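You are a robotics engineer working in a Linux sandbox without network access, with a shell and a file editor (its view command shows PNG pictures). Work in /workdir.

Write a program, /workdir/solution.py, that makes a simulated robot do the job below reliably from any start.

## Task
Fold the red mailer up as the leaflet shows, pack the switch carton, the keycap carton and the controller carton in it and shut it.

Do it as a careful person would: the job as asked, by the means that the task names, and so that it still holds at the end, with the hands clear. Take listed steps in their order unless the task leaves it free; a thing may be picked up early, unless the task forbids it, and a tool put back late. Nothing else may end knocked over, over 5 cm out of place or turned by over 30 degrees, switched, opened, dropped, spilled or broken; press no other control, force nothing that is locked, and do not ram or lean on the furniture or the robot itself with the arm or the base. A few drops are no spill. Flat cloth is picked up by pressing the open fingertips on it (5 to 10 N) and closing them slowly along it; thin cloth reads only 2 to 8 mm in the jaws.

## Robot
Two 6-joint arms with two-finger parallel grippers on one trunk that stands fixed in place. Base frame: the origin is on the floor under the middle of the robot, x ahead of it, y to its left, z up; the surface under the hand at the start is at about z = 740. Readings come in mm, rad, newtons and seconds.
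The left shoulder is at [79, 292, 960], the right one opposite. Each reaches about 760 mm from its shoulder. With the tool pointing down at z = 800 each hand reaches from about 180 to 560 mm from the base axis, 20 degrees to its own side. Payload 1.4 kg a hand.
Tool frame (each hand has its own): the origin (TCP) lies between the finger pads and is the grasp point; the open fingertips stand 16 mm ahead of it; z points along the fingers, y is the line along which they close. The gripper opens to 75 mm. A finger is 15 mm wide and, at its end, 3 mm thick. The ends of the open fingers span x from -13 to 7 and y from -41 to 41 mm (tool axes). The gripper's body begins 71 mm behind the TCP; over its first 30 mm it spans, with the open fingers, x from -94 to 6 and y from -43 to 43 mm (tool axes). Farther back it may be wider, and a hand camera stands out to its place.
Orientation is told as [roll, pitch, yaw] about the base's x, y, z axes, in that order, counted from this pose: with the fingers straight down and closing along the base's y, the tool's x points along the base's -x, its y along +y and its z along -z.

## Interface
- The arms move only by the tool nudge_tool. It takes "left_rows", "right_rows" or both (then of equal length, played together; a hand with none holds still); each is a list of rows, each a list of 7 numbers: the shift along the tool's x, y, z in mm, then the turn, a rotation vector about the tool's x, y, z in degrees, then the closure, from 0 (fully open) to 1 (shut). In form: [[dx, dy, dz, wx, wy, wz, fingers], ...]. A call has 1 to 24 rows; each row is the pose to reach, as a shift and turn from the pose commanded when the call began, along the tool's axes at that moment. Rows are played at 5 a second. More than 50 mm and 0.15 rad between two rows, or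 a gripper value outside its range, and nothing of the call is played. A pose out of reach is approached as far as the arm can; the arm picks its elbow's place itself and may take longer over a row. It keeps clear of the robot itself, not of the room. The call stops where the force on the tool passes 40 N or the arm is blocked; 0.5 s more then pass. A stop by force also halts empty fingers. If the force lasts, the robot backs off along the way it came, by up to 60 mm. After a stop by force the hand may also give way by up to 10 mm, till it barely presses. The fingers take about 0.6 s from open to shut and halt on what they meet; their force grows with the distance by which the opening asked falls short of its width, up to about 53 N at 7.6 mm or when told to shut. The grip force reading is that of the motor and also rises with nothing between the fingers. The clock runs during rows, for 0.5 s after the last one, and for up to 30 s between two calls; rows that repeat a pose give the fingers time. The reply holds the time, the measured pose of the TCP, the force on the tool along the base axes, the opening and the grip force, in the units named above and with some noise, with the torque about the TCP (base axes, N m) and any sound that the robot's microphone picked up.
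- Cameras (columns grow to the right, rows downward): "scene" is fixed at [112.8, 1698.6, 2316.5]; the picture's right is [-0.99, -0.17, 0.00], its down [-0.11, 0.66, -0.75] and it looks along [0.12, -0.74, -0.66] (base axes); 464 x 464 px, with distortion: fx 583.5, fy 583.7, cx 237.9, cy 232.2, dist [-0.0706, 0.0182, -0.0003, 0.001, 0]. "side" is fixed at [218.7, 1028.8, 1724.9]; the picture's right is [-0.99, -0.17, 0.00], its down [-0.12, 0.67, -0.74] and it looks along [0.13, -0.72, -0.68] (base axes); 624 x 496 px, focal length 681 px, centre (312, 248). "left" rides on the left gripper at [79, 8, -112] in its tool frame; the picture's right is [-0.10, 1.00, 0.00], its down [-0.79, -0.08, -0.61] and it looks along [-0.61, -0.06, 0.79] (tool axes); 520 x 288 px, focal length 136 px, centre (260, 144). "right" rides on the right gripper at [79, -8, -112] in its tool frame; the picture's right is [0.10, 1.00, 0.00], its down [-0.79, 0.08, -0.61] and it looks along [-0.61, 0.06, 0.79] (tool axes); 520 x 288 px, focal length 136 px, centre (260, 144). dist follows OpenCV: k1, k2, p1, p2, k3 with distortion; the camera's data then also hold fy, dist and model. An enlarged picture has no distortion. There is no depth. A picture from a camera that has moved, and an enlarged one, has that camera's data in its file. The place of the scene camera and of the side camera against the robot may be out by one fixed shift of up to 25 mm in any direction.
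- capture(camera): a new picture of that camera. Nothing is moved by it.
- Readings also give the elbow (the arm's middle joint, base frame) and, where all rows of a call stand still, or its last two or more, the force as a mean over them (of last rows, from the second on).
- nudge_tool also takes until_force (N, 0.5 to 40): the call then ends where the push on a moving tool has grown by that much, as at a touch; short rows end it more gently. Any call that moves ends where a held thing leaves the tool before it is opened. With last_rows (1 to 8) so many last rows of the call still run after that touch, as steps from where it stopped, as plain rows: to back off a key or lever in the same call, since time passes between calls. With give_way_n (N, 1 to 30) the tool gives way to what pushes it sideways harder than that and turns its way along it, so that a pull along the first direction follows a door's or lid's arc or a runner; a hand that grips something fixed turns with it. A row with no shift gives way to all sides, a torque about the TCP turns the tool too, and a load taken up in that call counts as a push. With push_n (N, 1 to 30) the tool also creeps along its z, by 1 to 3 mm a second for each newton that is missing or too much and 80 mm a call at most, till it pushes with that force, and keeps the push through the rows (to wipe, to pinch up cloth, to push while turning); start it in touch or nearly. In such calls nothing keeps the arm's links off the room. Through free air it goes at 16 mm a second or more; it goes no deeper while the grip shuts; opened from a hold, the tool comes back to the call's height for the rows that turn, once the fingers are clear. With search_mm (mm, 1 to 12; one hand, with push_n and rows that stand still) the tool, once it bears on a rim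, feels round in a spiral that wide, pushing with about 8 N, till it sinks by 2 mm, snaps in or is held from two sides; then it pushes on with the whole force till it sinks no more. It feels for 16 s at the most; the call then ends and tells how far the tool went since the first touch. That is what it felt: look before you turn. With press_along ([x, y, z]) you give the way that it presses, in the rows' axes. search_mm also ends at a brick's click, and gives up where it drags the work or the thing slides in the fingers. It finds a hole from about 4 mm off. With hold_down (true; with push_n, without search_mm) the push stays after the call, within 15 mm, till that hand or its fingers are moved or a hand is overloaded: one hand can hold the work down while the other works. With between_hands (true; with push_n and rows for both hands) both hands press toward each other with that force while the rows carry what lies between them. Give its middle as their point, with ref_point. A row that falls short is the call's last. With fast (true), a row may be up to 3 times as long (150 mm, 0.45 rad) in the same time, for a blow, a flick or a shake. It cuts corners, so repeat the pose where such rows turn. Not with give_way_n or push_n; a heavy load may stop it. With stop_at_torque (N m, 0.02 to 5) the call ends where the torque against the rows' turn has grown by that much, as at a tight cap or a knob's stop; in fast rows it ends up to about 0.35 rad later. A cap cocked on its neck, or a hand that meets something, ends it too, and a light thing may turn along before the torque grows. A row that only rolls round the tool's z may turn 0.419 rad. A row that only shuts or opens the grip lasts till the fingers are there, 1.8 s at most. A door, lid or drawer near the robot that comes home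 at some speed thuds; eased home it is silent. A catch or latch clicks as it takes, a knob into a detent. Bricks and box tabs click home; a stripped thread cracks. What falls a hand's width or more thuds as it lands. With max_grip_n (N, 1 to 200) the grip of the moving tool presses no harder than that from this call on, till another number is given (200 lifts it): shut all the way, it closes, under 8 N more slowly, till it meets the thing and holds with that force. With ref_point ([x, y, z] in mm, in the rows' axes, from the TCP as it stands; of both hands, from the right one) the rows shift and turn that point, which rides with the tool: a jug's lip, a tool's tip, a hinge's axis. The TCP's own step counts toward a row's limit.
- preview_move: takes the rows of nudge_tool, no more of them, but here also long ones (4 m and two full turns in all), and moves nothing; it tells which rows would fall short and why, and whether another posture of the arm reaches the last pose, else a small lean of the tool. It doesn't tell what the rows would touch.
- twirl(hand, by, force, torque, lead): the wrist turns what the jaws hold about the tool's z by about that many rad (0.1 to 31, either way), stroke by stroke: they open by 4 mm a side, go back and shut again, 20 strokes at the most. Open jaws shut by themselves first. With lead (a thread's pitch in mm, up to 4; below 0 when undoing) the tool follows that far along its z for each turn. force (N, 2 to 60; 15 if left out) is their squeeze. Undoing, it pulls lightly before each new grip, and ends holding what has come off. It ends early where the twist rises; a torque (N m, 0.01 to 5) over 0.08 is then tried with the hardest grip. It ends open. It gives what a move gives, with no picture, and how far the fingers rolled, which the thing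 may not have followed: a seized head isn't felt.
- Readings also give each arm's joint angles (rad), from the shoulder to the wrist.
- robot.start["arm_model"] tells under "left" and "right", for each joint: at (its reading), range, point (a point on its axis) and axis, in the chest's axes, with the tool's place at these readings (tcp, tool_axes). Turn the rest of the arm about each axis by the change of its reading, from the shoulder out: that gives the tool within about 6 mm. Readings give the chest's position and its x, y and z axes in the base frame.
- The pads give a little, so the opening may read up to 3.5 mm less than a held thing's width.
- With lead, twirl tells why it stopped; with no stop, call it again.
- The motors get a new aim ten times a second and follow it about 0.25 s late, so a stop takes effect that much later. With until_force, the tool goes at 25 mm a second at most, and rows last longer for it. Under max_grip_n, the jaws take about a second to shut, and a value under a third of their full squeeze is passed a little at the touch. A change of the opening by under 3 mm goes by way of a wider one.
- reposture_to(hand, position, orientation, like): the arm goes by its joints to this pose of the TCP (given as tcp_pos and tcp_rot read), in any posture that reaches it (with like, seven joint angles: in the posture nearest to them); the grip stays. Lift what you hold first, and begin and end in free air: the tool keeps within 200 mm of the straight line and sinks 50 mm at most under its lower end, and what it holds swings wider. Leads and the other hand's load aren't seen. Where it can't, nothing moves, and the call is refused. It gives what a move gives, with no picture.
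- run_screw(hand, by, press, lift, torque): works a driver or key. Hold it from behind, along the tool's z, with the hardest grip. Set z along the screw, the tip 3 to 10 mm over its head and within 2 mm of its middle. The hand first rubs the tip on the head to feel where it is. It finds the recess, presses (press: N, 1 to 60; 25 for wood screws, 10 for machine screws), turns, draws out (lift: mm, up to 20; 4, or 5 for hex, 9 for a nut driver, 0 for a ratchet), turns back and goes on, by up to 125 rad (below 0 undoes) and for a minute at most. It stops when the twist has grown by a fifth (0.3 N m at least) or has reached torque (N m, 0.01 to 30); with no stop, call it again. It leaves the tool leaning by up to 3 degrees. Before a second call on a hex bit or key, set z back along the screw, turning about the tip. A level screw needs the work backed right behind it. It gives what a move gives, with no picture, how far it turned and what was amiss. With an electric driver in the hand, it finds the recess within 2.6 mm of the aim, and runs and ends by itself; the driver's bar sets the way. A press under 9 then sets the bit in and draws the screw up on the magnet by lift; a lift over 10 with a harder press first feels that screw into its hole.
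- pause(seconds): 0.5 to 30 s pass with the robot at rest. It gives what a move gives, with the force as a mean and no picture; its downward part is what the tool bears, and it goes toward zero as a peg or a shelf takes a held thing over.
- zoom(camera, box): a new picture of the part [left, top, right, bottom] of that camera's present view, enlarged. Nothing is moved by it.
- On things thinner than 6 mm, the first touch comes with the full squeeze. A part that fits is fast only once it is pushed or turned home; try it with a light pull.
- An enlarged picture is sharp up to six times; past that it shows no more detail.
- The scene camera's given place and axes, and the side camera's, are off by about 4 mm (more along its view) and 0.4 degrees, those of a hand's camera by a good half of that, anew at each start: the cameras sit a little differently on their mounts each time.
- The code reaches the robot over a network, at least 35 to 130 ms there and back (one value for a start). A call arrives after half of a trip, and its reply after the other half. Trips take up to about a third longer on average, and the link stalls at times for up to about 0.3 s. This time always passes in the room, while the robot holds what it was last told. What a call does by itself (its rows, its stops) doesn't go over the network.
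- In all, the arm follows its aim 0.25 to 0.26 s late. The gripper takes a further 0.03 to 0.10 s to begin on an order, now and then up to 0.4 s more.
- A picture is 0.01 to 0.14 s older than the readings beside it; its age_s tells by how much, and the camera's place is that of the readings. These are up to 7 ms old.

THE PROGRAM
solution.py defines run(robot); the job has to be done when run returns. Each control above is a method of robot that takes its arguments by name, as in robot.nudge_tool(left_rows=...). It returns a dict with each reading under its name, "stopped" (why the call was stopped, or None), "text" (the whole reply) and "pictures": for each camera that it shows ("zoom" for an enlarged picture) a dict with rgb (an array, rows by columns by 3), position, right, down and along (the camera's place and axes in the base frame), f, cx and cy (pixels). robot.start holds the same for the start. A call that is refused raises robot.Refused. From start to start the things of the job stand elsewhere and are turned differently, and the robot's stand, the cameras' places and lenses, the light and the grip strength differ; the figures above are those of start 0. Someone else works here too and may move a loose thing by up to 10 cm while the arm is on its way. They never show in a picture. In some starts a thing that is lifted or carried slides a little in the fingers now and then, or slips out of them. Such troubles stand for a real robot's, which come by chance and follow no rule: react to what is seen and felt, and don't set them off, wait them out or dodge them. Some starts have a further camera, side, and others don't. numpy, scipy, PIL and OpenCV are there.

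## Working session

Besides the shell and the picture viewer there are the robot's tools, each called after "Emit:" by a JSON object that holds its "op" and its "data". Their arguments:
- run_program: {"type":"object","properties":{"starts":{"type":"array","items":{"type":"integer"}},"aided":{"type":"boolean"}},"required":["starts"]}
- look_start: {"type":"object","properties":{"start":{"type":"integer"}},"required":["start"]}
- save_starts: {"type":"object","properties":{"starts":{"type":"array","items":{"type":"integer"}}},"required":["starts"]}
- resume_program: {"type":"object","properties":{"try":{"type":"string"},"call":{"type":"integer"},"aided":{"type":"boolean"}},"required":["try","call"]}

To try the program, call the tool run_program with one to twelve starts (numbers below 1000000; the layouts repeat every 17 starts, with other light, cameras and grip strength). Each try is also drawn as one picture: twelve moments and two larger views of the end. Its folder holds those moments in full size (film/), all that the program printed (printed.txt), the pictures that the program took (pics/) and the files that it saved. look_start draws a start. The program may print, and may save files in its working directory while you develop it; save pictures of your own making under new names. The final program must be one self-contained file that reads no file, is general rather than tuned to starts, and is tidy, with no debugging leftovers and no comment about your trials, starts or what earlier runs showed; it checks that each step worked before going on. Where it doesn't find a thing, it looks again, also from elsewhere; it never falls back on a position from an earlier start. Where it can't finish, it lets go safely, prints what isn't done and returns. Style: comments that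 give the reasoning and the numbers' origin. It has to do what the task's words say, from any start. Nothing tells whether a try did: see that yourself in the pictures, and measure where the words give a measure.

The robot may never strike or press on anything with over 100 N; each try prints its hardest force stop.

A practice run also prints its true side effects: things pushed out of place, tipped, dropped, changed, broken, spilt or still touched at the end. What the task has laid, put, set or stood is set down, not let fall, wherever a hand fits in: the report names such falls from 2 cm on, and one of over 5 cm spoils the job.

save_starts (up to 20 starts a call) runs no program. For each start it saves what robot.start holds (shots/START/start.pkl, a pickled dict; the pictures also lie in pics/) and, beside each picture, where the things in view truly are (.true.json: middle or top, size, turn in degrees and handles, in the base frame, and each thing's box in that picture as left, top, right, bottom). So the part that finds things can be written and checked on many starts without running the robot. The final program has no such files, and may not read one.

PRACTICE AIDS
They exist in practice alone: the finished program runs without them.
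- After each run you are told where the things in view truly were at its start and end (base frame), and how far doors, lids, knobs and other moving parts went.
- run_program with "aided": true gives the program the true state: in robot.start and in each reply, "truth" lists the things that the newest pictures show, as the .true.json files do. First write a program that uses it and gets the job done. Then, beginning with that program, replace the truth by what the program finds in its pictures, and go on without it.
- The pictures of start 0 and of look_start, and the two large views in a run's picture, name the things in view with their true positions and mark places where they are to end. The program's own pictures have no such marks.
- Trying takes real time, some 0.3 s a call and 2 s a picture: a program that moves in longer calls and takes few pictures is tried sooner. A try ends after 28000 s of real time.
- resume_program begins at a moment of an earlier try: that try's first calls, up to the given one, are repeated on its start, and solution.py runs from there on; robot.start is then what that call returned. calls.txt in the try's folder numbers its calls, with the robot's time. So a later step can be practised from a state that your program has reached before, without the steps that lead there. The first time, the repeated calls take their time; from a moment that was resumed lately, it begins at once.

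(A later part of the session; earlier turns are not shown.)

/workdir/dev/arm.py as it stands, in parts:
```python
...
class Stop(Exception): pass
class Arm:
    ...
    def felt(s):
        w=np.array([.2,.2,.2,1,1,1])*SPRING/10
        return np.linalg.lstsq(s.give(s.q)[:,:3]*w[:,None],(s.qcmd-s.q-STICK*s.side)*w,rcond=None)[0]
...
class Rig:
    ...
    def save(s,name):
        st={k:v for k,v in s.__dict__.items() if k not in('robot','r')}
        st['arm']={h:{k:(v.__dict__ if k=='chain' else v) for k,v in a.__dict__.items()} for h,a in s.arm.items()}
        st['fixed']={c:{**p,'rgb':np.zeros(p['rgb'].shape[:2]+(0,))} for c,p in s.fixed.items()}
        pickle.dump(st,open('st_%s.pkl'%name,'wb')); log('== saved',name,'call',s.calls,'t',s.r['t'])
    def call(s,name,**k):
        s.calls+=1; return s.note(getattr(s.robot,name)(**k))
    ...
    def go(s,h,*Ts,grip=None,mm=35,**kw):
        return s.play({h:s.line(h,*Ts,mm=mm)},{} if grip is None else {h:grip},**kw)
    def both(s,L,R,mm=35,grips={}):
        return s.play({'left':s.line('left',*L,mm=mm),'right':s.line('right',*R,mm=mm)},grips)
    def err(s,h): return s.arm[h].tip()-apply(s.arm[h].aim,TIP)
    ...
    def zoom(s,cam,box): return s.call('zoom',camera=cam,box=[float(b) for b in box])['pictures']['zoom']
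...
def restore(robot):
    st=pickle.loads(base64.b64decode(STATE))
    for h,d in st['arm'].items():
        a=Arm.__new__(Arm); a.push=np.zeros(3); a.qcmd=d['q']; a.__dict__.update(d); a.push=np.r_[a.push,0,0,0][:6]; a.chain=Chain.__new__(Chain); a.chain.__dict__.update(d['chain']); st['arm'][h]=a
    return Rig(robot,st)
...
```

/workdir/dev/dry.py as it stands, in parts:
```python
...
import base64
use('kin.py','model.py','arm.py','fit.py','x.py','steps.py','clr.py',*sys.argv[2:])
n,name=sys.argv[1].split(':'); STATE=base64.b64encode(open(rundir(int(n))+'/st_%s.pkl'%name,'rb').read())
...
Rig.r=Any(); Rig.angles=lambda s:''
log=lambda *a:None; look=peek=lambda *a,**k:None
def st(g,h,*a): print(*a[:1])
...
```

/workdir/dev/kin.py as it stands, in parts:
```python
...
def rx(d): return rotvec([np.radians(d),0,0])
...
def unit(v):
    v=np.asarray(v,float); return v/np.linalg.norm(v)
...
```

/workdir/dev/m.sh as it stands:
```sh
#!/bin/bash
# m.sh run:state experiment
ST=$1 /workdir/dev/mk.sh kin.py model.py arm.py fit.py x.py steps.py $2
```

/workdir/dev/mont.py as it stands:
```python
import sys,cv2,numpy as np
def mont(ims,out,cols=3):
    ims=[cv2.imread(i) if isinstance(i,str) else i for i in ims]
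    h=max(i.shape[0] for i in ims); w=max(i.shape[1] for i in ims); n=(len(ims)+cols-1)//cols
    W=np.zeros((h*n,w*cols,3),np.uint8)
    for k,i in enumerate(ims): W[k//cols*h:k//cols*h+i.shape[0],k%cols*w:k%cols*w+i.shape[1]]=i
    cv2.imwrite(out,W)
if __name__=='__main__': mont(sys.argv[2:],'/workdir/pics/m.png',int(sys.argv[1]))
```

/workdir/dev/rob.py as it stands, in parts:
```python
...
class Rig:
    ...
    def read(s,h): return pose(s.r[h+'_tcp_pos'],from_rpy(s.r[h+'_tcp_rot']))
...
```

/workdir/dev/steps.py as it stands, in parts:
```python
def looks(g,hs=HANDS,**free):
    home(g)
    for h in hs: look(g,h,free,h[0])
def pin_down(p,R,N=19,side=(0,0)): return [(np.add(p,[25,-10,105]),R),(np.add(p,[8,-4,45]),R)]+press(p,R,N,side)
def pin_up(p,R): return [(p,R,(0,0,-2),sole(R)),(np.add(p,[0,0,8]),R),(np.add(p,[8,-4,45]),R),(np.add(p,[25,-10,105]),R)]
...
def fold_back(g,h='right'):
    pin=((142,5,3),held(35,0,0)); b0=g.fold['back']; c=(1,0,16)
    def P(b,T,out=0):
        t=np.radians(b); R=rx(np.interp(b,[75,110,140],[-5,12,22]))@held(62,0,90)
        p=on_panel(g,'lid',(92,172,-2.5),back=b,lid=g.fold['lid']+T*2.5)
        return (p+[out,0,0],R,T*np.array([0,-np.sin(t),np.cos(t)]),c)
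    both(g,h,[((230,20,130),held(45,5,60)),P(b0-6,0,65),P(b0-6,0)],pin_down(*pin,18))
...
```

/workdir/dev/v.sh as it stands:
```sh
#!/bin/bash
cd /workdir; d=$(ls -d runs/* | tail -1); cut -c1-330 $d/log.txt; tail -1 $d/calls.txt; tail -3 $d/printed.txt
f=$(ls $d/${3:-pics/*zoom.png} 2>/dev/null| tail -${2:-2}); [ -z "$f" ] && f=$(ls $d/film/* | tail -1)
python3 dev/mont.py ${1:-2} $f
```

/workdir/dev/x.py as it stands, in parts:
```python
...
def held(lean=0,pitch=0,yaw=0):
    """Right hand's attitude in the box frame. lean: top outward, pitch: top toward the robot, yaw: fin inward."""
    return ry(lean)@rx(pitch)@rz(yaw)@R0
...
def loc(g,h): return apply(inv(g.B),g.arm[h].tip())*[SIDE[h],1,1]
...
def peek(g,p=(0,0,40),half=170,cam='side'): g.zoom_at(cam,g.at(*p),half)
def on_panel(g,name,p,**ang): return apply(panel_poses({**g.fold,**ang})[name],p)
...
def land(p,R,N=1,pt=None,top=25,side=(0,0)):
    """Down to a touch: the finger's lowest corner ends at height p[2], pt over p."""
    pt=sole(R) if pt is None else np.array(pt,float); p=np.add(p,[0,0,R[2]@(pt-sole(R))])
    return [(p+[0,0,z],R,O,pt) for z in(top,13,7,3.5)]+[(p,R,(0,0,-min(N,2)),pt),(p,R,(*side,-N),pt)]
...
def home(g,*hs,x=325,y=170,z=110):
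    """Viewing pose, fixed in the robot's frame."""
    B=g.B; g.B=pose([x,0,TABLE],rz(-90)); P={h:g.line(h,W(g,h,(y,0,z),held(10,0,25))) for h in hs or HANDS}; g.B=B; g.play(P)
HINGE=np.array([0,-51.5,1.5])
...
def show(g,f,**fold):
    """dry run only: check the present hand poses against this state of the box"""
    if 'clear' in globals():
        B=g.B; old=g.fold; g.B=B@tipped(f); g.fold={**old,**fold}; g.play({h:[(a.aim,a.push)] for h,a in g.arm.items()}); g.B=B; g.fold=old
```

```bash
cd /workdir/dev; ./v.sh 5 10
```

```text
start [173.0, -102.1, 109.2] F [0.0, 0.1, 0.6] bearL=84 fearL=89 bearR=85 fearR=90 wingR=8 | 425 1 741 y-91 t0
caught [214.0, -21.1, 0.5] F [-3.8, 0.3, -1.2] back=70 front=78 bearL=84 fearL=89 bearR=85 fearR=90 | 425 1 741 y-91 t0
20 [198.7, -20.2, 53.8] F [-3.8, 0.0, -0.7] back=70 front=78 bearL=84 fearL=89 bearR=85 fearR=90 innerR=12 outerR=13 topR=13 | 425 1 741 y-91 t0
43 [170.2, -19.7, 91.7] F [-1.4, -0.0, -0.3] back=70 front=78 bearL=84 fearL=89 bearR=85 fearR=90 innerR=10 wingR=8 outerR=38 topR=12 | 425 1 741 y-91 t0
off [225.0, -9.4, 11.7] F [-0.6, 0.7, -0.1] back=70 front=78 bearL=84 fearL=89 bearR=85 fearR=90 outerR=12 | 425 1 741 y-91 t0
== saved liftedR call 166 t 391.1
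90 [90.0, -7.3, 59.2] F [-3.0, 1.0, -3.0] back=70 front=78 bearL=84 fearL=89 bearR=100 fearR=108 innerR=1 wingR=8 outerR=93 topR=1 | 426 2 741 y-91 t0
45 [75.6, -12.9, 67.5] F [-2.9, 0.0, -1.3] back=70 front=77 bearL=84 fearL=89 bearR=105 fearR=118 innerR=12 wingR=8 outerR=95 topR=25 | 426 2 741 y-91 t0
90 [64.7, -10.8, 55.9] F [-1.9, 0.3, -2.5] back=69 front=75 bearL=84 fearL=89 outerL=0 bearR=114 fearR=123 innerR=14 wingR=8 outerR=96 topR=65 | 426 2 741 y-91 t0
130 [68.2, -7.5, 42.5] F [-1.4, 1.9, -6.3] back=69 front=73 bearL=84 fearL=89 outerL=0 bearR=110 fearR=116 innerR=63 wingR=8 outerR=96 topR=54 | 426 2 741 y-91 t0
165 [82.5, -5.0, 33.3] F [-1.1, 2.3, -6.7] back=69 front=73 bearL=84 fearL=89 outerL=0 bearR=92 fearR=92 innerR=107 wingR=8 outerR=90 topR=47 | 426 2 741 y-91 t0
shut 21.9 9.3 [83.6, -4.2, 33.7] F [-0.2, 2.1, -5.8] back=69 front=73 bearL=84 fearL=89 outerL=0 bearR=89 fearR=89 innerR=108 wingR=8 outerR=89 topR=47 | 426 2 741 y-91 t0
done [130.5, -49.7, 109.2] F [0.1, -0.3, 0.7] back=69 front=73 bearL=84 fearL=89 lid=0 bearR=85 fearR=88 innerR=58 outerR=54 topR=32 | 426 2 741 y-91 t0
look l [430.5, 2.4] -90.59 {'front': 78, 'back': 77} 188 0.46 0.24 T: front=73 bearL=84 fearL=89 bearR=85 fearR=88 innerR=58 outerR=54 topR=32 | 426 2 741 y-91 t0
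look r [429.1, 3.3] -90.34 {'front': 78, 'back': 83} 165 0.43 0.3 T: front=73 bearL=84 fearL=89 bearR=85 fearR=88 innerR=58 outerR=54 topR=32 | 426 2 741 y-91 t0
== saved sideR call 184 t 410.6
184 411.0 s capture
```

View /workdir/pics/m.png

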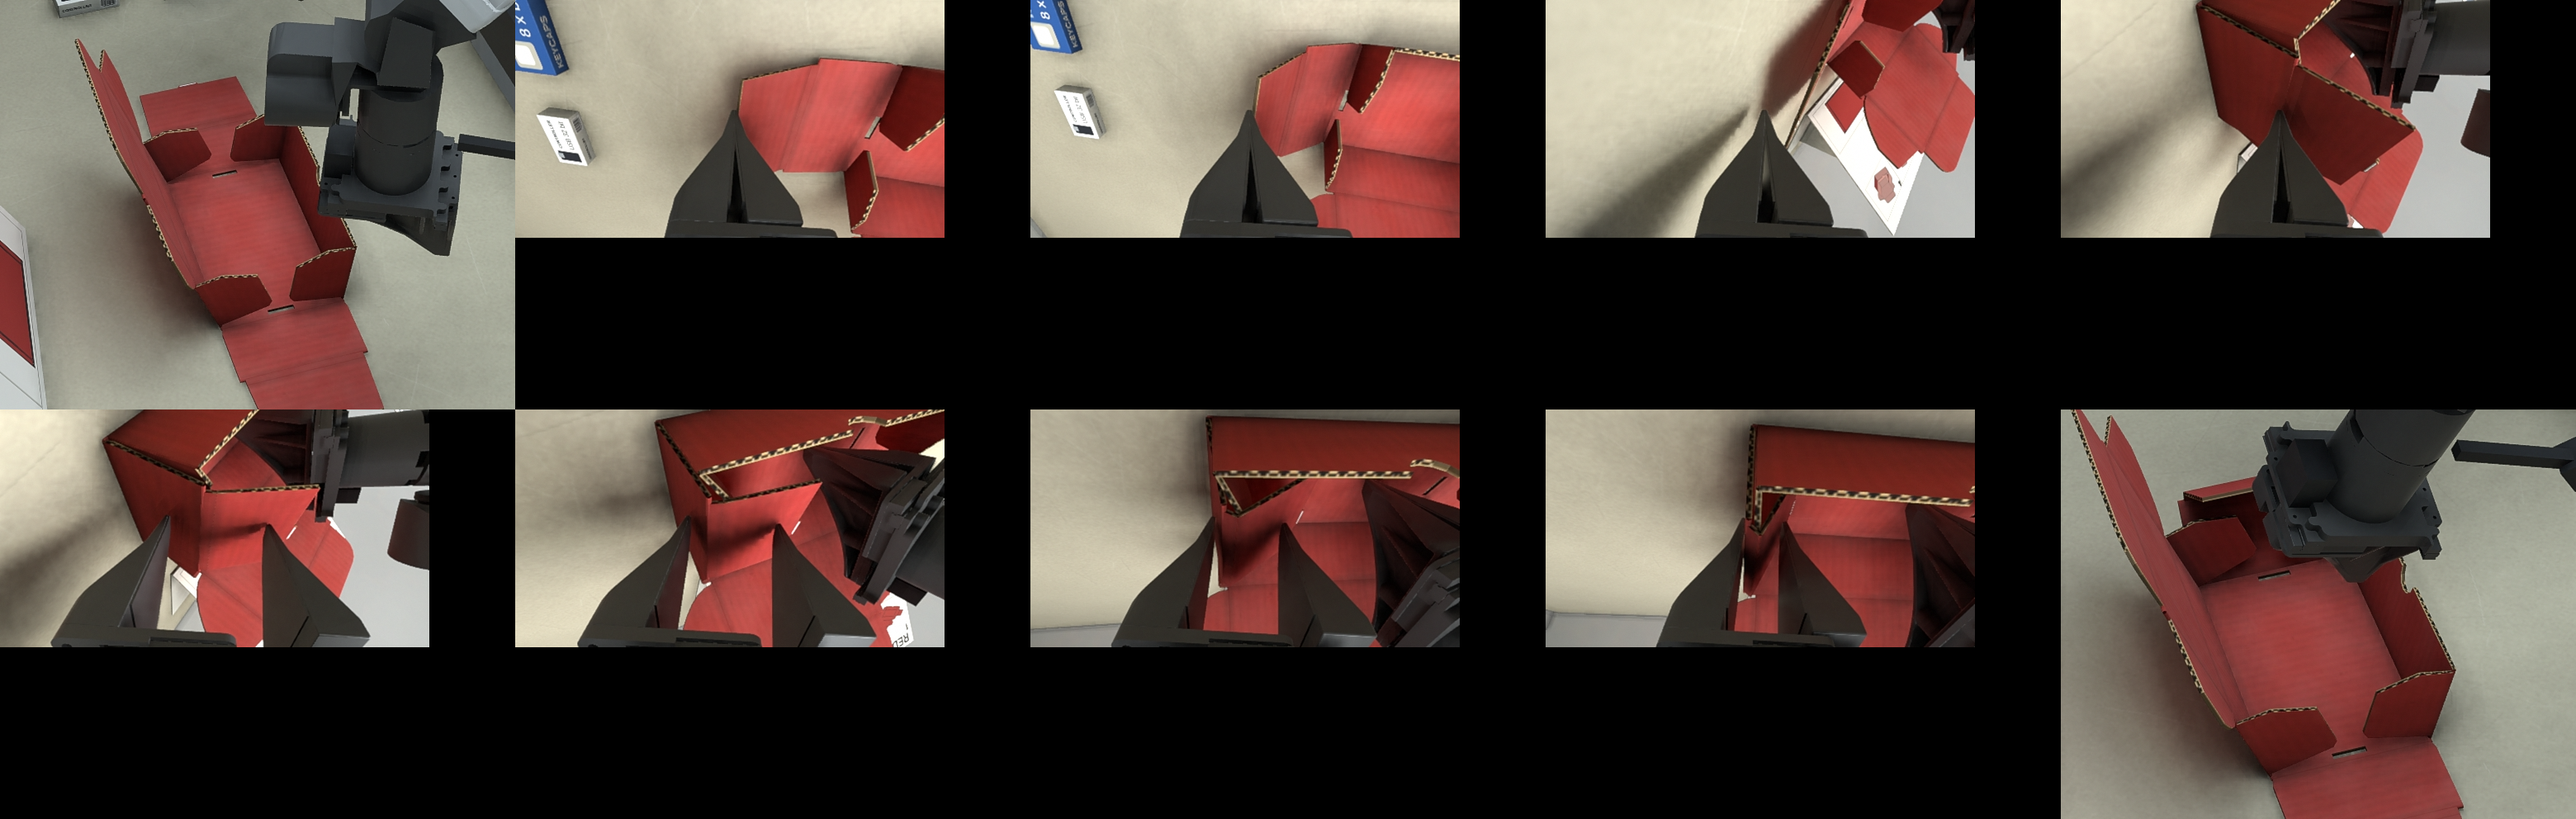

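```bash
cd /workdir/dev; python3 - <<'E'
s=open('steps.py').read()
s=s.replace("""    def P(b,T,out=0):
        t=np.radians(b); R=rx(np.interp(b,[75,110,140],[-5,12,22]))@held(62,0,90)
        p=on_panel(g,'lid',(92,172,-2.5),back=b,lid=g.fold['lid']+T*2.5)
        return (p+[out,0,0],R,T*np.array([0,-np.sin(t),np.cos(t)]),c)""","""    def P(b,T,out=0):
        t=np.radians(b); R=rx(np.interp(b,[75,110,140],[-5,12,22]))@held(62,0,90)
        p=on_panel(g,'lid',(92,172,-2.5),back=b,lid=g.fold['lid']+T*2.5)
        return (p+[out,0,0],R,T*np.array([0,-np.sin(t),np.cos(t)]),c)""")
E
cat > e25.py <<'E'
def rep(g,tag,h='right'): g.zoom('side',[150,100,500,400]); st(g,h,tag)
def fold_back(g,h='right'):
    pin=((142,5,3),held(35,0,0)); b0=g.fold['back']; c=(1,0,16)
    def P(b,T,out=0):
        t=np.radians(b); R=rx(np.interp(b,[75,110,140],[-5,12,22]))@held(62,0,90)
        p=on_panel(g,'lid',(92,172,-2.5),back=b,lid=g.fold['lid']+T*2.5)
        return (p+[out,0,0],R,T*np.array([0,-np.sin(t),np.cos(t)]),c)
    both(g,h,[((230,20,130),held(45,5,60)),P(b0-6,0,65),P(b0-6,0)],pin_down(*pin,18))
    for t in(3,8,30):
        go(g,h,*[P(b,2.6*(b-b0)/(140-b0)) for b in np.linspace(b0,142,8)]); g.call('pause',seconds=t); rep(g,'at140')
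        go(g,h,*[P(b,max(0,(b-82)/25)) for b in(130,115,100,85,72)]); rep(g,'rest %d'%t)
    g.call('pause',seconds=20); rep(g,'later')
    go(g,h,P(72,0,65),((230,0,150),held(25,5,50))); g.fold['back']=82
    go(g,OTHER[h],*pin_up(*pin))
def fold_ears(g,h):
    pin=((25,12,3),held(25,17,90)); R=held(40,0,-62); s='R' if h=='right' else 'L'
    for k,(wall,sv) in enumerate((('b',1),('f',-1))):
        def P(a,F,r=34,z=13):
            t=np.radians(a); n=np.array([np.sin(t),sv*np.cos(t),0])
            return (np.array([90+r*np.cos(t),sv*(53-r*np.sin(t)),z])+n*5,held(40,np.interp(a,[40,120],[0,18]) if sv>0 else 0,-62),-F*n)
        way=[((185,sv*40,90),R),((160,sv*70,35),R),P(-18,0,38)]
        if k==0: both(g,h,way,pin_down(*pin,19))
        else: go(g,h,*way)
        rep(g,'start'+wall)
        go(g,h,*[P(a,2.2) for a in(10,30,50,70,90)]); rep(g,'90')
        go(g,h,*[P(a,2.2) for a in(110,125,141)]); rep(g,'141')
        g.call('pause',seconds=4)
        go(g,h,*[P(a,F) for a,F in((125,1.4),(105,.6),(85,0),(60,0))],((150,sv*25,30),R)); g.fold[wall+'ear'+s]=80; rep(g,'off')
    both(g,h,[((185,-30,100),R)],pin_up(*pin))
def run(robot):
    g=restore(robot); g.fold['front']=78; rep(g,'start')
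    fold_back(g); home(g); rep(g,'home'); fold_ears(g,'right'); rep(g,'end')
E
sed -i 's/^log=lambda \*a:None;/Rig.zoom=log=lambda *a:None;/' dry.py; python3 dry.py 45:front e25.py | grep rows; ./m.sh 45:front e25.py
```

```text
   [8 rows] r.fin-wingR -1@0
   [8 rows] r.fin-wingR -1@7
   [8 rows] r.fin-wingR -1@0
   [8 rows] r.fin-wingR -1@7
   [8 rows] r.fin-wingR -1@0
   [8 rows] r.fin-wingR -1@7
   [6 rows] r.fin-bearR -1@1
   [3 rows] r.fin-bearR 3@2
   [7 rows] r.fin-fearR 3@6
   [6 rows] r.fin-fearR -1@0, r.fin-innerR 2@5
   [3 rows] r.fin-innerR 2@0
   [6 rows] r.fin-innerR 2@0
```

Emit:
{"op": "resume_program", "data": {"try": "045_start3", "call": 124, "aided": true}}

```text
start 3: the program ran to its end; ended at 365 s after 43 calls; force stops 0; side effects: none; picture: runs/050_start3/film.png
truly, at the start (base frame, mm): red mailer middle [313.0, 25.0, 741.0], turned -89.0 degrees; switch carton middle [493.0, 246.0, 749.0], turned -125.0 degrees; red mailer inside top [317.0, 25.0, 743.0], turned -89.0 degrees; keycap carton middle [352.0, -318.0, 748.0], turned -103.0 degrees; controller carton middle [471.0, -212.0, 748.0], turned -173.0 degrees; red mailer right inner wall middle [317.0, -161.0, 741.0], turned to -0.0 degrees (shut 90.0, open 0.0); red mailer right wall top middle [316.0, -130.0, 741.0], turned to -0.0 degrees (shut 90.0, open 0.0); red mailer right outer wall middle [316.0, -97.0, 741.0], turned to -0.0 degrees (shut 90.0, open 0.0); red mailer right back ear middle [394.0, -85.0, 741.0], turned to 0.0 degrees (shut 90.0, open 0.0); red mailer right front ear middle [236.0, -89.0, 741.0], turned to -0.0 degrees (shut 90.0, open 0.0); red mailer left front ear middle [231.0, 135.0, 741.0], turned to -0.0 degrees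 (shut 90.0, open 0.0); red mailer front wall middle [232.0, 23.0, 741.0], turned to 0.0 degrees (shut 90.0, open 0.0); red mailer right lid wing middle [475.0, -74.0, 741.0], turned to 0.0 degrees (shut 90.0, open 0.0); red mailer left outer wall middle [309.0, 147.0, 741.0], turned to -0.0 degrees (shut 90.0, open 0.0); red mailer left wall top middle [309.0, 180.0, 741.0], turned to -0.0 degrees (shut 90.0, open 0.0); red mailer left inner wall middle [308.0, 211.0, 741.0], turned to -0.0 degrees (shut 90.0, open 0.0)
truly, at the end (base frame, mm): red mailer middle [424.0, 0.0, 741.0], turned -91.0 degrees; switch carton middle [425.0, 371.0, 749.0], turned 180.0 degrees; red mailer inside top [428.0, 0.0, 743.0], turned -91.0 degrees; keycap carton middle [367.0, -370.0, 748.0], turned -180.0 degrees; controller carton middle [479.0, -371.0, 748.0], turned -180.0 degrees; red mailer left lid wing middle [510.0, 102.0, 845.0], turned to 0.0 degrees (shut 90.0, open 0.0); red mailer lid middle [508.0, -1.0, 845.0], turned to 1.2 degrees (shut 90.0, open 0.0); red mailer right inner wall middle [420.0, -186.0, 742.0], turned to 0.1 degrees (shut 90.0, open 0.0); red mailer right wall top middle [420.0, -154.0, 742.0], turned to -0.1 degrees (shut 90.0, open 0.0); red mailer front wall middle [367.0, 2.0, 770.0], turned to 78.4 degrees (shut 90.0, open 0.0); red mailer left front ear middle [369.0, 114.0, 768.0], turned to -0.8 degrees (shut 90.0, open 0.0); red mailer back wall middle [485.0, -1.0, 769.0], turned to 72.1 degrees (shut 90.0, open 0.0); red mailer left back ear middle [487.0, 111.0, 768.0], turned to -0.6 degrees (shut 90.0, open 0.0); red mailer right front ear middle [387.0, -90.0, 773.0], turned to 85.9 degrees (shut 90.0, open 0.0); red mailer tuck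 flap middle [530.0, -2.0, 916.0], turned to -0.8 degrees (shut 90.0, open 0.0); red mailer right outer wall middle [421.0, -122.0, 742.0], turned to 0.0 degrees (shut 90.0, open 0.0)
truly, parts that move: red mailer right inner wall turns from 90 (shut) to 0 (open) degrees: -0 at the start, -0 to 0.1 on the way, 0.1 at the end; red mailer right wall top turns from 90 (shut) to 0 (open) degrees: -0 at the start, -0.1 to -0 on the way, -0.1 at the end; red mailer right outer wall turns from 90 (shut) to 0 (open) degrees: -0 at the start, -0 to 0.1 on the way, 0 at the end; red mailer right back ear turns from 90 (shut) to 0 (open) degrees: 0 at the start, -8.4 to 146.1 on the way, 84.5 at the end; red mailer right front ear turns from 90 (shut) to 0 (open) degrees: -0 at the start, -10.6 to 148.5 on the way, 85.9 at the end; red mailer left front ear turns from 90 (shut) to 0 (open) degrees: -0 at the start, -10.6 to 0.1 on the way, -0.8 at the end; red mailer front wall turns from 90 (shut) to 0 (open) degrees: 0 at the start, 0 to 139.9 on the way, 78.4 at the end; red mailer right lid wing turns from 90 (shut) to 0 (open) degrees: 0 at the start, 0 to 16.7 on the way, 8.5 at the end
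```

```bash
cd /workdir/dev; ./v.sh 5 10 | cut -c1-150
```

```text
start [173.1, -101.2, 109.6] F [-0.0, 0.2, 0.2] bearL=0 fearL=0 bearR=0 fearR=0 wingR=8 | 425 1 741 y-91 t0
at140 [93.3, -47.8, 69.1] F [-0.1, -1.7, -2.1] bearL=-7 fearL=0 topL=0 bearR=-7 fearR=0 wingR=16 | 425 1 741 y-91 t0
rest 3 [93.6, 89.3, 114.7] F [-0.2, -0.0, -0.0] back=81 bearL=-1 fearL=0 topL=0 lid=1 bearR=-1 wingR=8 tuck=0 | 425 1 741 y-91 t0
at140 [93.6, -48.3, 70.0] F [-1.6, -0.6, -3.0] bearL=-6 fearL=0 topL=0 bearR=-6 fearR=0 wingR=16 | 424 1 741 y-91 t0
rest 8 [93.1, 88.1, 114.6] F [-0.2, 0.1, 0.0] back=81 bearL=0 fearL=0 topL=1 lid=1 bearR=0 wingR=8 tuck=0 | 424 1 741 y-91 t0
at140 [92.7, -50.2, 69.1] F [-0.8, -1.1, -2.5] bearL=-8 fearL=0 topL=1 bearR=-8 fearR=0 wingR=16 | 424 1 741 y-91 t0
rest 30 [93.3, 89.0, 114.8] F [-0.3, 0.0, 0.0] back=82 bearL=0 fearL=0 topL=1 lid=1 bearR=0 wingR=8 tuck=0 | 424 1 741 y-91 t0
later [93.2, 89.8, 115.6] F [-0.3, -0.0, -0.1] back=82 bearL=0 fearL=0 topL=1 lid=1 bearR=0 wingR=8 tuck=0 | 424 1 741 y-91 t0
home [173.3, -100.6, 109.5] F [0.0, -0.0, 0.4] fearL=0 topL=1 bearR=0 fearR=0 wingR=8 | 424 1 742 y-91 t0
startb [124.2, 68.8, 13.3] F [0.3, -0.2, 0.1] back=82 front=83 bearL=0 fearL=0 lid=1 bearR=0 wingR=8 | 424 1 741 y-91 t0
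90 [90.9, 16.7, 14.3] F [-0.8, 0.0, 0.4] back=82 front=83 bearL=0 fearL=0 bearR=95 fearR=0 wingR=8 | 424 1 741 y-91 t0
141 [66.5, 34.0, 17.2] F [-1.5, 1.1, -0.4] back=71 front=83 bearL=0 fearL=0 bearR=145 fearR=0 wingR=8 | 424 1 741 y-91 t0
off [151.7, 24.2, 29.0] F [-0.4, 0.1, -0.2] back=72 front=83 bearL=0 fearL=0 bearR=84 fearR=0 wingR=8 | 424 1 741 y-91 t0
startf [125.3, -71.2, 13.2] F [-0.8, 0.5, -0.8] back=72 front=83 bearL=0 fearL=0 lid=1 bearR=84 fearR=0 | 424 1 741 y-91 t0
90 [92.2, -19.9, 15.3] F [-1.4, 0.2, -0.3] back=72 front=83 bearL=0 fearL=0 lid=1 bearR=84 fearR=94 | 424 1 741 y-91 t0
141 [65.7, -34.7, 13.2] F [-1.3, -0.6, -0.5] back=72 front=78 bearL=0 fearL=0 lid=1 bearR=84 fearR=148 | 424 1 741 y-91 t0
off [151.4, -24.2, 31.1] F [-1.0, 0.0, -0.8] back=72 front=78 bearL=0 fearL=0 lid=1 bearR=84 fearR=85 | 424 1 741 y-91 t0
end [185.2, -29.1, 100.9] F [-0.2, -0.2, -0.3] back=72 front=78 bearL=0 fearL=0 lid=1 fearR=85 tuck=0 | 424 0 741 y-91 t0
167 365.2 s zoom
```

```bash
cd /workdir/dev; cat > e23.py <<'E'
PIN=((24,-12,3),held(18,25,0))
def rep(g,h,tag): g.zoom(h,[160,60,360,200]); st(g,h,tag)
def square(g,h):
    R=held(35,20,90)
    def F(th,M):
        t=np.radians(th); er=np.array([0,-np.cos(t),np.sin(t)]); et=np.array([0,np.sin(t),np.cos(t)])
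        return (HINGE+[50,0,0]+44*er-1.5*et,R,M/44*et,(1,-2.2,16))
    both(g,h,[((100,-100,90),R),F(58,0)],pin_down(*PIN,20))
    go(g,h,F(75,40),F(85,110),F(92,130)); peek(g); st(g,h,'front')
    def P(b,T,out=0):
        t=np.radians(b); R=rx(np.interp(b,[75,110,140],[-5,12,22]))@held(62,0,90)
        return (on_panel(g,'lid',(92,172,-2.5),back=b,lid=g.fold['lid']+T*2.5)+[out,0,0],R,T*np.array([0,-np.sin(t),np.cos(t)]),(1,0,16))
    go(g,h,F(70,0),((120,-100,80),R),((230,20,110),held(50,5,80)),P(62,0,65),P(62,0),P(75,.4),P(85,.9),P(93,1)); show(g,0,back=90); peek(g); st(g,h,'back')
    go(g,h,P(72,0),P(72,0,65),((230,0,110),held(25,5,50))); g.fold.update(front=82,back=82); peek(g); st(g,h,'squared')
def lift_side(g,h):
    R=held(-8,0,0); c=(1,2.4,14); v=-20
    def E(th,N,T):
        b=np.interp(th,[0,12],[0,10]); p=on_panel(g,'innerR',(214,v,2),outerR=th,topR=b,innerR=b); d=unit((p-[93,0,1.5])*[1,0,1])
        return (p,R,-N*d+T*np.array([-d[2],0,d[0]]),c)
    go(g,h,((225,-30,70),R),*land((220,v,0),R,1,pt=c),((214,v,2),R,(-2,0,-1),c),((214,v,2),R,(-4.5,0,-1),c)); st(g,h,'caught')
    go(g,h,*[E(th,4.5,np.interp(th,[0,12],[0,1.1])) for th in(0,0,1,2,4,6,8,10,13,16,20)])
    if np.linalg.norm(g.err(h))>16: raise Stop('slipped')
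    go(g,h,*[E(th,N,1.1) for th,N in((25,4),(30,3.3),(36,2.5),(43,1.5),(50,1))]); rep(g,h,'50')
    go(g,h,((228,-22,75),held(20,8,0)),((240,-8,25),held(55,26,0)),((225,-8,12),held(55,26,0))); rep(g,h,'off')
def roll_side(g,h):
    s=h[0].upper(); v=-8; R=held(55,26,0)
    def A(th,r=44):
        t=np.radians(th); n=np.array([-np.sin(t),0,np.cos(t)]); return (np.array([93+r*np.cos(t),v,1.5+r*np.sin(t)])-3.5*n,R,2*n-.7*np.array([n[2],0,-n[0]]))
    go(g,h,((200,v,14),R),((180,v,30),R,(-.7,0,.5)),((155,v,36),R,(-1,0,.3)),A(50),A(65),A(80),A(88)); show(g,0,**{'outer'+s:90}); rep(g,h,'90')
    def J(U,L,Fu):
        U=np.array([U[0],v,U[1]]); L=np.array([L[0],v,L[1]]); d=U-L; w=np.linalg.norm(d); Fl=max(0,(90+np.cross(U-[93,0,1.5],Fu)[1])/L[2])
        return (U,held(np.degrees(np.arctan2(d[2],-d[0])),26,0),Fu,(1,w/2,16),((-Fl,0,0),(1,-w/2,16)),w)
    def K(phi,zl,r=42):
        t=np.radians(phi); n=np.array([-np.cos(t),0,-np.sin(t)]); top=np.array([np.interp(phi,[0,90,180],[93,86,86]),np.interp(phi,[0,90,180],[66,60,60])])
        return J(top+r*np.array([-np.sin(t),np.cos(t)])-np.interp(phi,[45,150],[3.5,1.5])*n[::2],(95,zl),2.6*n)
    go(g,h,J((96,102),(130,50),(-1,0,0)),J((80,101),(113,48),(-1.5,0,-.5)),K(45,42)); rep(g,h,'45')
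    go(g,h,K(70,42),K(90,42)); rep(g,h,'90')
    go(g,h,K(110,40),K(130,32)); rep(g,h,'130')
    go(g,h,K(150,25),K(165,22,r=40)); rep(g,h,'165')
    R=held(0,26,0); p=(89.6,v,20)
    go(g,h,(p,R),(p,R),grip=1,max_grip_n=25); rep(g,h,'shut'); log(g.r[h+'_gripper_width'],g.r[h+'_grip_force'])
    go(g,h,(p,R),grip=.65,max_grip_n=200); rep(g,h,'open'); go(g,h,((89.6,v-25,80),R)); g.fold.update({k+s:90 for k in('outer','top','inner')})
    g.arm[h].grip=1; both(g,h,[((130,-50,110),R)],pin_up(*PIN)); peek(g,(0,0,50),130); st(g,h,'done')
def run(robot):
    g=restore(robot); g.fold.update(front=78,back=70)
    square(g,'right'); lift_side(g,'right'); g.save('lifted'); roll_side(g,'right'); looks(g,front=3,back=8); g.save('sideR')
E
python3 dry.py 45:ears e23.py | grep -A1 rows; ./m.sh 45:ears e23.py
```

```text
   [3 rows] r.fin-front -0@1
front
   [19 rows] r.fin-front -1@0, r.fin-wingR -1@16
   [1 rows] l.fin-lid 1@0, l.rail-lid 6@0, l.rail-wingL 7@0, l.m5-tuck 2@0, r.fin-wingR -1@0
back
   [13 rows] r.fin-wingR -1@1
squared
--
   [5 rows] r.fin-fearR -1@4
130
   [3 rows] r.fin-fearR -1@2
165
   [3 rows] r.fin-fearR -1@1
shut
```

```bash
cd /workdir/dev; sed -i 's/^PIN=.*/PIN=((34,-5,3),held(30,17,90))/' e23.py; python3 dry.py 45:ears e23.py | grep -A1 rows; ./m.sh 45:ears e23.py
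```

```text
   [22 rows] hands 10@14, l.rail-front 7@17
   [3 rows] r.fin-front -0@1
front
   [19 rows] r.fin-front -1@0, r.fin-wingR -1@16
   [1 rows] l.rail-front 7@0, r.fin-wingR -1@0
back
   [13 rows] r.fin-wingR -1@1
squared
--
   [5 rows] r.fin-fearR -1@4, hands 9@3
130
   [3 rows] r.fin-fearR -1@2
165
   [3 rows] r.fin-fearR -1@1
shut
```

Emit:
{"op": "resume_program", "data": {"try": "045_start3", "call": 157, "aided": true}}

```text
start 3: the program ran to its end; ended at 400 s after 9 calls; force stops 0; side effects: spares box is still touched; picture: runs/051_start3/film.png
truly, at the start (base frame, mm): red mailer middle [313.0, 25.0, 741.0], turned -89.0 degrees; switch carton middle [493.0, 246.0, 749.0], turned -125.0 degrees; red mailer inside top [317.0, 25.0, 743.0], turned -89.0 degrees; keycap carton middle [352.0, -318.0, 748.0], turned -103.0 degrees; controller carton middle [471.0, -212.0, 748.0], turned -173.0 degrees; red mailer right inner wall middle [317.0, -161.0, 741.0], turned to -0.0 degrees (shut 90.0, open 0.0); red mailer right wall top middle [316.0, -130.0, 741.0], turned to -0.0 degrees (shut 90.0, open 0.0); red mailer right outer wall middle [316.0, -97.0, 741.0], turned to -0.0 degrees (shut 90.0, open 0.0); red mailer right back ear middle [394.0, -85.0, 741.0], turned to 0.0 degrees (shut 90.0, open 0.0); red mailer right front ear middle [236.0, -89.0, 741.0], turned to -0.0 degrees (shut 90.0, open 0.0); red mailer left front ear middle [231.0, 135.0, 741.0], turned to -0.0 degrees (shut 90.0, open 0.0); red mailer front wall middle [232.0, 23.0, 741.0], turned to 0.0 degrees (shut 90.0, open 0.0); red mailer right lid wing middle [475.0, -74.0, 741.0], turned to 0.0 degrees (shut 90.0, open 0.0); red mailer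 left outer wall middle [309.0, 147.0, 741.0], turned to -0.0 degrees (shut 90.0, open 0.0); red mailer left wall top middle [309.0, 180.0, 741.0], turned to -0.0 degrees (shut 90.0, open 0.0); red mailer left inner wall middle [308.0, 211.0, 741.0], turned to -0.0 degrees (shut 90.0, open 0.0)
truly, at the end (base frame, mm): red mailer middle [425.0, 1.0, 741.0], turned -91.0 degrees; switch carton middle [425.0, 371.0, 749.0], turned 180.0 degrees; red mailer inside top [429.0, 1.0, 743.0], turned -91.0 degrees; keycap carton middle [367.0, -370.0, 748.0], turned -180.0 degrees; controller carton middle [479.0, -371.0, 748.0], turned -180.0 degrees; red mailer left front ear middle [395.0, 91.0, 771.0], turned to 89.3 degrees (shut 90.0, open 0.0); red mailer front wall middle [371.0, 2.0, 770.0], turned to 83.6 degrees (shut 90.0, open 0.0); red mailer left back ear middle [460.0, 92.0, 772.0], turned to 84.8 degrees (shut 90.0, open 0.0); red mailer right inner wall middle [422.0, -186.0, 742.0], turned to 0.0 degrees (shut 90.0, open 0.0); red mailer right wall top middle [423.0, -154.0, 742.0], turned to -0.2 degrees (shut 90.0, open 0.0); red mailer back wall middle [481.0, 0.0, 770.0], turned to 82.5 degrees (shut 90.0, open 0.0); red mailer left outer wall middle [427.0, 123.0, 742.0], turned to 0.0 degrees (shut 90.0, open 0.0); red mailer right outer wall middle [423.0, -122.0, 742.0], turned to 0.4 degrees (shut 90.0, open 0.0); red mailer right front ear middle [392.0, -88.0, 771.0], turned to 90.8 degrees (shut 90.0, open 0.0); red mailer right back ear middle [457.0, -91.0, 772.0], turned to 85.7 degrees (shut 90.0, open 0.0); red mailer right lid wing middle [485.0, -103.0, 849.0], turned to 8.4 degrees (shut 90.0, open 0.0)
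truly, parts that move: red mailer right inner wall turns from 90 (shut) to 0 (open) degrees: -0 at the start, -0 to 0.1 on the way, 0 at the end; red mailer right wall top turns from 90 (shut) to 0 (open) degrees: -0 at the start, -0.2 to -0 on the way, -0.2 at the end; red mailer right outer wall turns from 90 (shut) to 0 (open) degrees: -0 at the start, -0 to 0.4 on the way, 0.4 at the end; red mailer right back ear turns from 90 (shut) to 0 (open) degrees: 0 at the start, 0 to 85.7 on the way, 85.7 at the end; red mailer right front ear turns from 90 (shut) to 0 (open) degrees: -0 at the start, -0 to 90.9 on the way, 90.8 at the end; red mailer left front ear turns from 90 (shut) to 0 (open) degrees: -0 at the start, -0 to 89.3 on the way, 89.3 at the end; red mailer front wall turns from 90 (shut) to 0 (open) degrees: 0 at the start, 0 to 90.6 on the way, 83.6 at the end; red mailer right lid wing turns from 90 (shut) to 0 (open) degrees: 0 at the start, 0 to 13.4 on the way, 8.4 at the end
```

```bash
cd /workdir/dev; ./v.sh 5 10 | cut -c1-200
```

```text
front [48.3, -51.2, 47.4] F [-0.1, 2.6, -0.6] back=70 front=90 bearL=84 fearL=89 lid=0 bearR=85 fearR=90 | 425 1 741 y-91 t0
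back [91.6, 42.6, 119.6] F [0.4, -0.8, 0.5] back=92 front=83 bearL=84 fearL=89 lid=3 bearR=85 wingR=13 tuck=0 | 425 1 741 y-91 t0
squared [229.6, -1.9, 109.4] F [0.2, 0.0, 0.3] back=82 front=83 bearL=84 fearL=89 lid=1 bearR=85 fearR=90 | 425 1 741 y-91 t0
caught [213.7, -20.2, 0.7] F [-3.7, 0.0, -1.0] back=82 front=83 bearL=84 fearL=89 lid=1 fearR=90 | 425 1 741 y-91 t0
EXC Stop('slipped') [518, 514, 490]
166 399.8 s nudge_tool
```

View /workdir/pics/m.png

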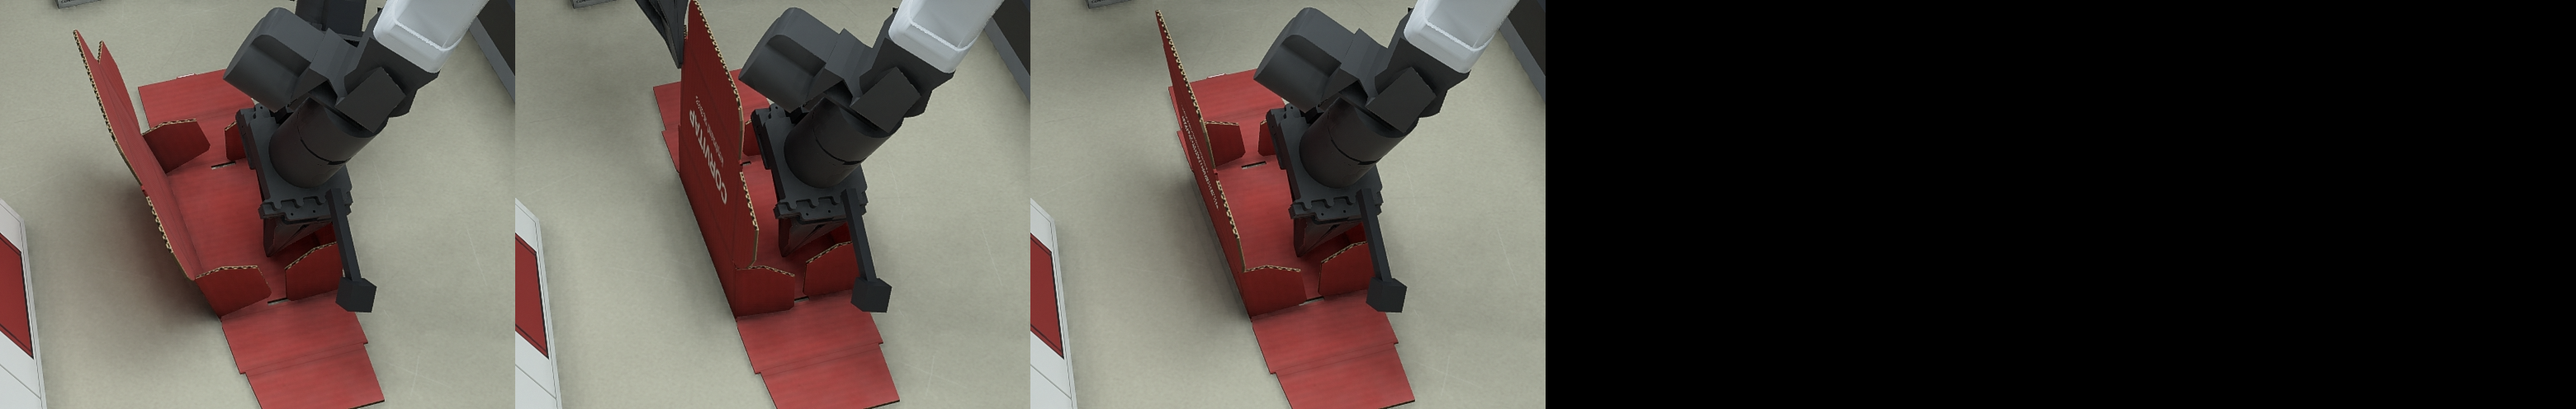

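```bash
cd /workdir/dev; cat > e24.py <<'E'
def run(robot):
    g=restore(robot); g.fold.update(front=78,back=70); h='right'; pin=((34,-5,3),held(30,17,90))
    both(g,h,[((230,-40,90),held(0,0,0))],pin_down(*pin,20))
    for lean,pitch,yaw,N,D,ramp in [(l,p,y,N,D,r) for l,p,y in((-8,0,0),(0,0,0),(-15,0,0),(-8,12,0),(-18,0,-80)) for N,D,r in((4.5,1,0),(4.5,1,1),(7,1,0),(7,2.5,1),(4.5,2.5,0))]:
        R=held(lean,pitch,yaw); c=(1+pitch/4,2.4,14) if yaw==0 else (6,0,14); v=-20
        def E(z,N,D=0):
            p=np.array([214-z*z/220,v,2+z]); d=unit((p-[93,0,1.5])*[1,0,1])
            return (p,R,-N*d+min(1.1,z/35)*np.array([-d[2],0,d[0]])-[0,0,D],c)
        go(g,h,*land((220,v,0),R,1,pt=c,top=16),E(0,2,D),E(0,N,D)); out=[loc(g,h),felt(g,h)]
        go(g,h,*([E(z,N) for z in(0,0,4,8,16,24)] if ramp==0 else [E(0,N,D*k) for k in(.7,.4,.1)]+[E(z,N) for z in(.5,1.2,2,3,4.5,6.5,9,13,18,24)]))
        log(lean,pitch,yaw,N,D,ramp,*out,g.B[:3,:3].T@g.err(h),'OK' if np.linalg.norm(g.err(h))<14 else 'SLIP')
        go(g,h,E(18,0),((228,v,25),R))
E
python3 dry.py 45:ears e24.py | grep -v tip-table; ./m.sh 45:ears e24.py
```

```text
   [22 rows] l.rail-front 7@17
```

Emit:
{"op": "resume_program", "data": {"try": "045_start3", "call": 157, "aided": true}}

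```text
start 3: the program ran to its end; ended at 542 s after 76 calls; force stops 0; side effects: spares box is still touched; picture: runs/052_start3/film.png
truly, at the start (base frame, mm): red mailer middle [313.0, 25.0, 741.0], turned -89.0 degrees; switch carton middle [493.0, 246.0, 749.0], turned -125.0 degrees; red mailer inside top [317.0, 25.0, 743.0], turned -89.0 degrees; keycap carton middle [352.0, -318.0, 748.0], turned -103.0 degrees; controller carton middle [471.0, -212.0, 748.0], turned -173.0 degrees; red mailer right inner wall middle [317.0, -161.0, 741.0], turned to -0.0 degrees (shut 90.0, open 0.0); red mailer right wall top middle [316.0, -130.0, 741.0], turned to -0.0 degrees (shut 90.0, open 0.0); red mailer right outer wall middle [316.0, -97.0, 741.0], turned to -0.0 degrees (shut 90.0, open 0.0); red mailer right back ear middle [394.0, -85.0, 741.0], turned to 0.0 degrees (shut 90.0, open 0.0); red mailer right front ear middle [236.0, -89.0, 741.0], turned to -0.0 degrees (shut 90.0, open 0.0); red mailer left front ear middle [231.0, 135.0, 741.0], turned to -0.0 degrees (shut 90.0, open 0.0); red mailer front wall middle [232.0, 23.0, 741.0], turned to 0.0 degrees (shut 90.0, open 0.0); red mailer right lid wing middle [475.0, -74.0, 741.0], turned to 0.0 degrees (shut 90.0, open 0.0); red mailer left outer wall middle [309.0, 147.0, 741.0], turned to -0.0 degrees (shut 90.0, open 0.0); red mailer left wall top middle [309.0, 180.0, 741.0], turned to -0.0 degrees (shut 90.0, open 0.0); red mailer left inner wall middle [308.0, 211.0, 741.0], turned to -0.0 degrees (shut 90.0, open 0.0)
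truly, at the end (base frame, mm): red mailer middle [427.0, 3.0, 741.0], turned -91.0 degrees; switch carton middle [425.0, 371.0, 749.0], turned 180.0 degrees; red mailer inside top [431.0, 3.0, 743.0], turned -91.0 degrees; keycap carton middle [367.0, -370.0, 748.0], turned -180.0 degrees; controller carton middle [479.0, -371.0, 748.0], turned -180.0 degrees; red mailer right inner wall middle [423.0, -183.0, 742.0], turned to 0.4 degrees (shut 90.0, open 0.0); red mailer left front ear middle [393.0, 94.0, 773.0], turned to 89.1 degrees (shut 90.0, open 0.0); red mailer front wall middle [369.0, 4.0, 770.0], turned to 78.3 degrees (shut 90.0, open 0.0); red mailer left back ear middle [468.0, 94.0, 775.0], turned to 84.6 degrees (shut 90.0, open 0.0); red mailer back wall middle [488.0, 2.0, 769.0], turned to 70.5 degrees (shut 90.0, open 0.0); red mailer right wall top middle [423.0, -152.0, 742.0], turned to 0.2 degrees (shut 90.0, open 0.0); red mailer left outer wall middle [429.0, 126.0, 742.0], turned to 0.5 degrees (shut 90.0, open 0.0); red mailer right outer wall middle [424.0, -119.0, 741.0], turned to 0.0 degrees (shut 90.0, open 0.0); red mailer left wall top middle [430.0, 158.0, 742.0], turned to -0.0 degrees (shut 90.0, open 0.0); red mailer right front ear middle [390.0, -86.0, 773.0], turned to 90.7 degrees (shut 90.0, open 0.0); red mailer lid middle [513.0, 1.0, 844.0], turned to 0.8 degrees (shut 90.0, open 0.0)
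truly, parts that move: red mailer right inner wall turns from 90 (shut) to 0 (open) degrees: -0 at the start, -0 to 9.9 on the way, 0.4 at the end; red mailer right wall top turns from 90 (shut) to 0 (open) degrees: -0 at the start, -0.1 to 10.2 on the way, 0.2 at the end; red mailer right outer wall turns from 90 (shut) to 0 (open) degrees: -0 at the start, -0 to 6.3 on the way, 0 at the end; red mailer right back ear turns from 90 (shut) to 0 (open) degrees: 0 at the start, 0 to 85.7 on the way, 85.6 at the end; red mailer right front ear turns from 90 (shut) to 0 (open) degrees: -0 at the start, -0 to 90.9 on the way, 90.7 at the end; red mailer left front ear turns from 90 (shut) to 0 (open) degrees: -0 at the start, -0 to 89.3 on the way, 89.1 at the end; red mailer front wall turns from 90 (shut) to 0 (open) degrees: 0 at the start, 0 to 78.3 on the way, 78.3 at the end; red mailer right lid wing turns from 90 (shut) to 0 (open) degrees: 0 at the start, 0 to 8.4 on the way, 8.4 at the end
```

```bash
cd /workdir/dev; ./v.sh 5 10 | cut -c1-200
```

```text
-8 0 0 4.5 1 0 [213.9, -20.8, 0.2] [-3.9, 0.3, -1.1] [-3.4, -0.6, -0.2] OK
-8 0 0 4.5 1 1 [213.8, -20.1, 0.7] [-3.7, 0.0, -1.0] [-4.0, -0.1, -0.9] OK
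-8 0 0 7 1 0 [212.6, -19.4, 0.7] [-6.0, 0.1, -1.3] [-5.2, 0.7, 0.0] OK
-8 0 0 7 2.5 1 [212.5, -20.6, 0.6] [-6.1, 0.2, -2.7] [-5.0, -0.0, -0.6] OK
-8 0 0 4.5 2.5 0 [213.1, -20.3, 0.3] [-3.6, 0.3, -2.6] [-3.9, 0.3, -0.8] OK
0 0 0 4.5 1 0 [212.7, -21.3, 0.5] [-3.6, 0.3, -1.3] [-3.7, -0.7, -0.4] OK
0 0 0 4.5 1 1 [212.7, -20.4, 0.3] [-3.6, 0.3, -1.2] [-3.6, 0.2, -0.1] OK
0 0 0 7 1 0 [212.0, -19.6, 0.3] [-5.9, 0.1, -1.0] [-5.6, 0.2, -0.1] OK
0 0 0 7 2.5 1 [211.9, -20.0, 0.5] [-5.9, 0.2, -2.7] [-5.0, 0.4, -0.4] OK
0 0 0 4.5 2.5 0 [212.9, -20.6, 0.3] [-3.6, 0.1, -2.5] [-3.9, 0.0, 0.9] OK
-15 0 0 4.5 1 0 [213.5, -20.4, 0.6] [-3.7, 0.1, -1.0] [-3.8, 1.0, -0.7] OK
-15 0 0 4.5 1 1 [212.8, -19.6, 1.0] [-3.7, 0.1, -1.4] [-3.9, 0.1, -0.4] OK
-15 0 0 7 1 0 [211.8, -20.1, 0.8] [-6.0, 0.1, -1.3] [-5.6, 0.0, -0.7] OK
-15 0 0 7 2.5 1 [212.5, -20.7, 1.0] [-6.0, 0.3, -3.0] [-6.4, -1.2, -1.4] OK
-15 0 0 4.5 2.5 0 [212.8, -19.7, 0.7] [-3.8, 0.1, -2.8] [-4.4, 0.5, -0.5] OK
-8 12 0 4.5 1 0 [212.6, -17.8, 1.8] [-3.6, 0.4, -1.8] [-4.9, -0.8, -0.0] OK
-8 12 0 4.5 1 1 [212.1, -17.2, 1.5] [-3.6, 0.4, -1.5] [-4.8, -0.4, -0.7] OK
-8 12 0 7 1 0 [211.7, -16.9, 2.1] [-5.9, 0.4, -1.9] [-5.5, -0.3, -0.6] OK
-8 12 0 7 2.5 1 [211.4, -19.2, 1.4] [-5.8, 0.5, -3.1] [-6.4, -1.7, -0.9] OK
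-8 12 0 4.5 2.5 0 [212.5, -18.9, 1.4] [-3.6, 0.7, -3.3] [-5.0, -1.3, -0.4] OK
-18 0 -80 4.5 1 0 [215.8, -21.1, 2.1] [-3.6, 0.4, -1.4] [-3.9, -1.7, -0.6] OK
-18 0 -80 4.5 1 1 [215.9, -19.5, 1.9] [-3.7, 0.2, -1.3] [-4.1, 0.5, 0.7] OK
-18 0 -80 7 1 0 [215.2, -19.2, 2.2] [-6.1, 0.4, -1.6] [-5.5, 0.3, -0.1] OK
-18 0 -80 7 2.5 1 [214.7, -20.0, 1.6] [-5.9, 0.4, -2.7] [-6.5, -0.1, -0.2] OK
-18 0 -80 4.5 2.5 0 [215.1, -19.1, 2.0] [-3.5, 0.3, -2.8] [-4.3, 0.1, -0.2] OK
233 542.0 s nudge_tool
```

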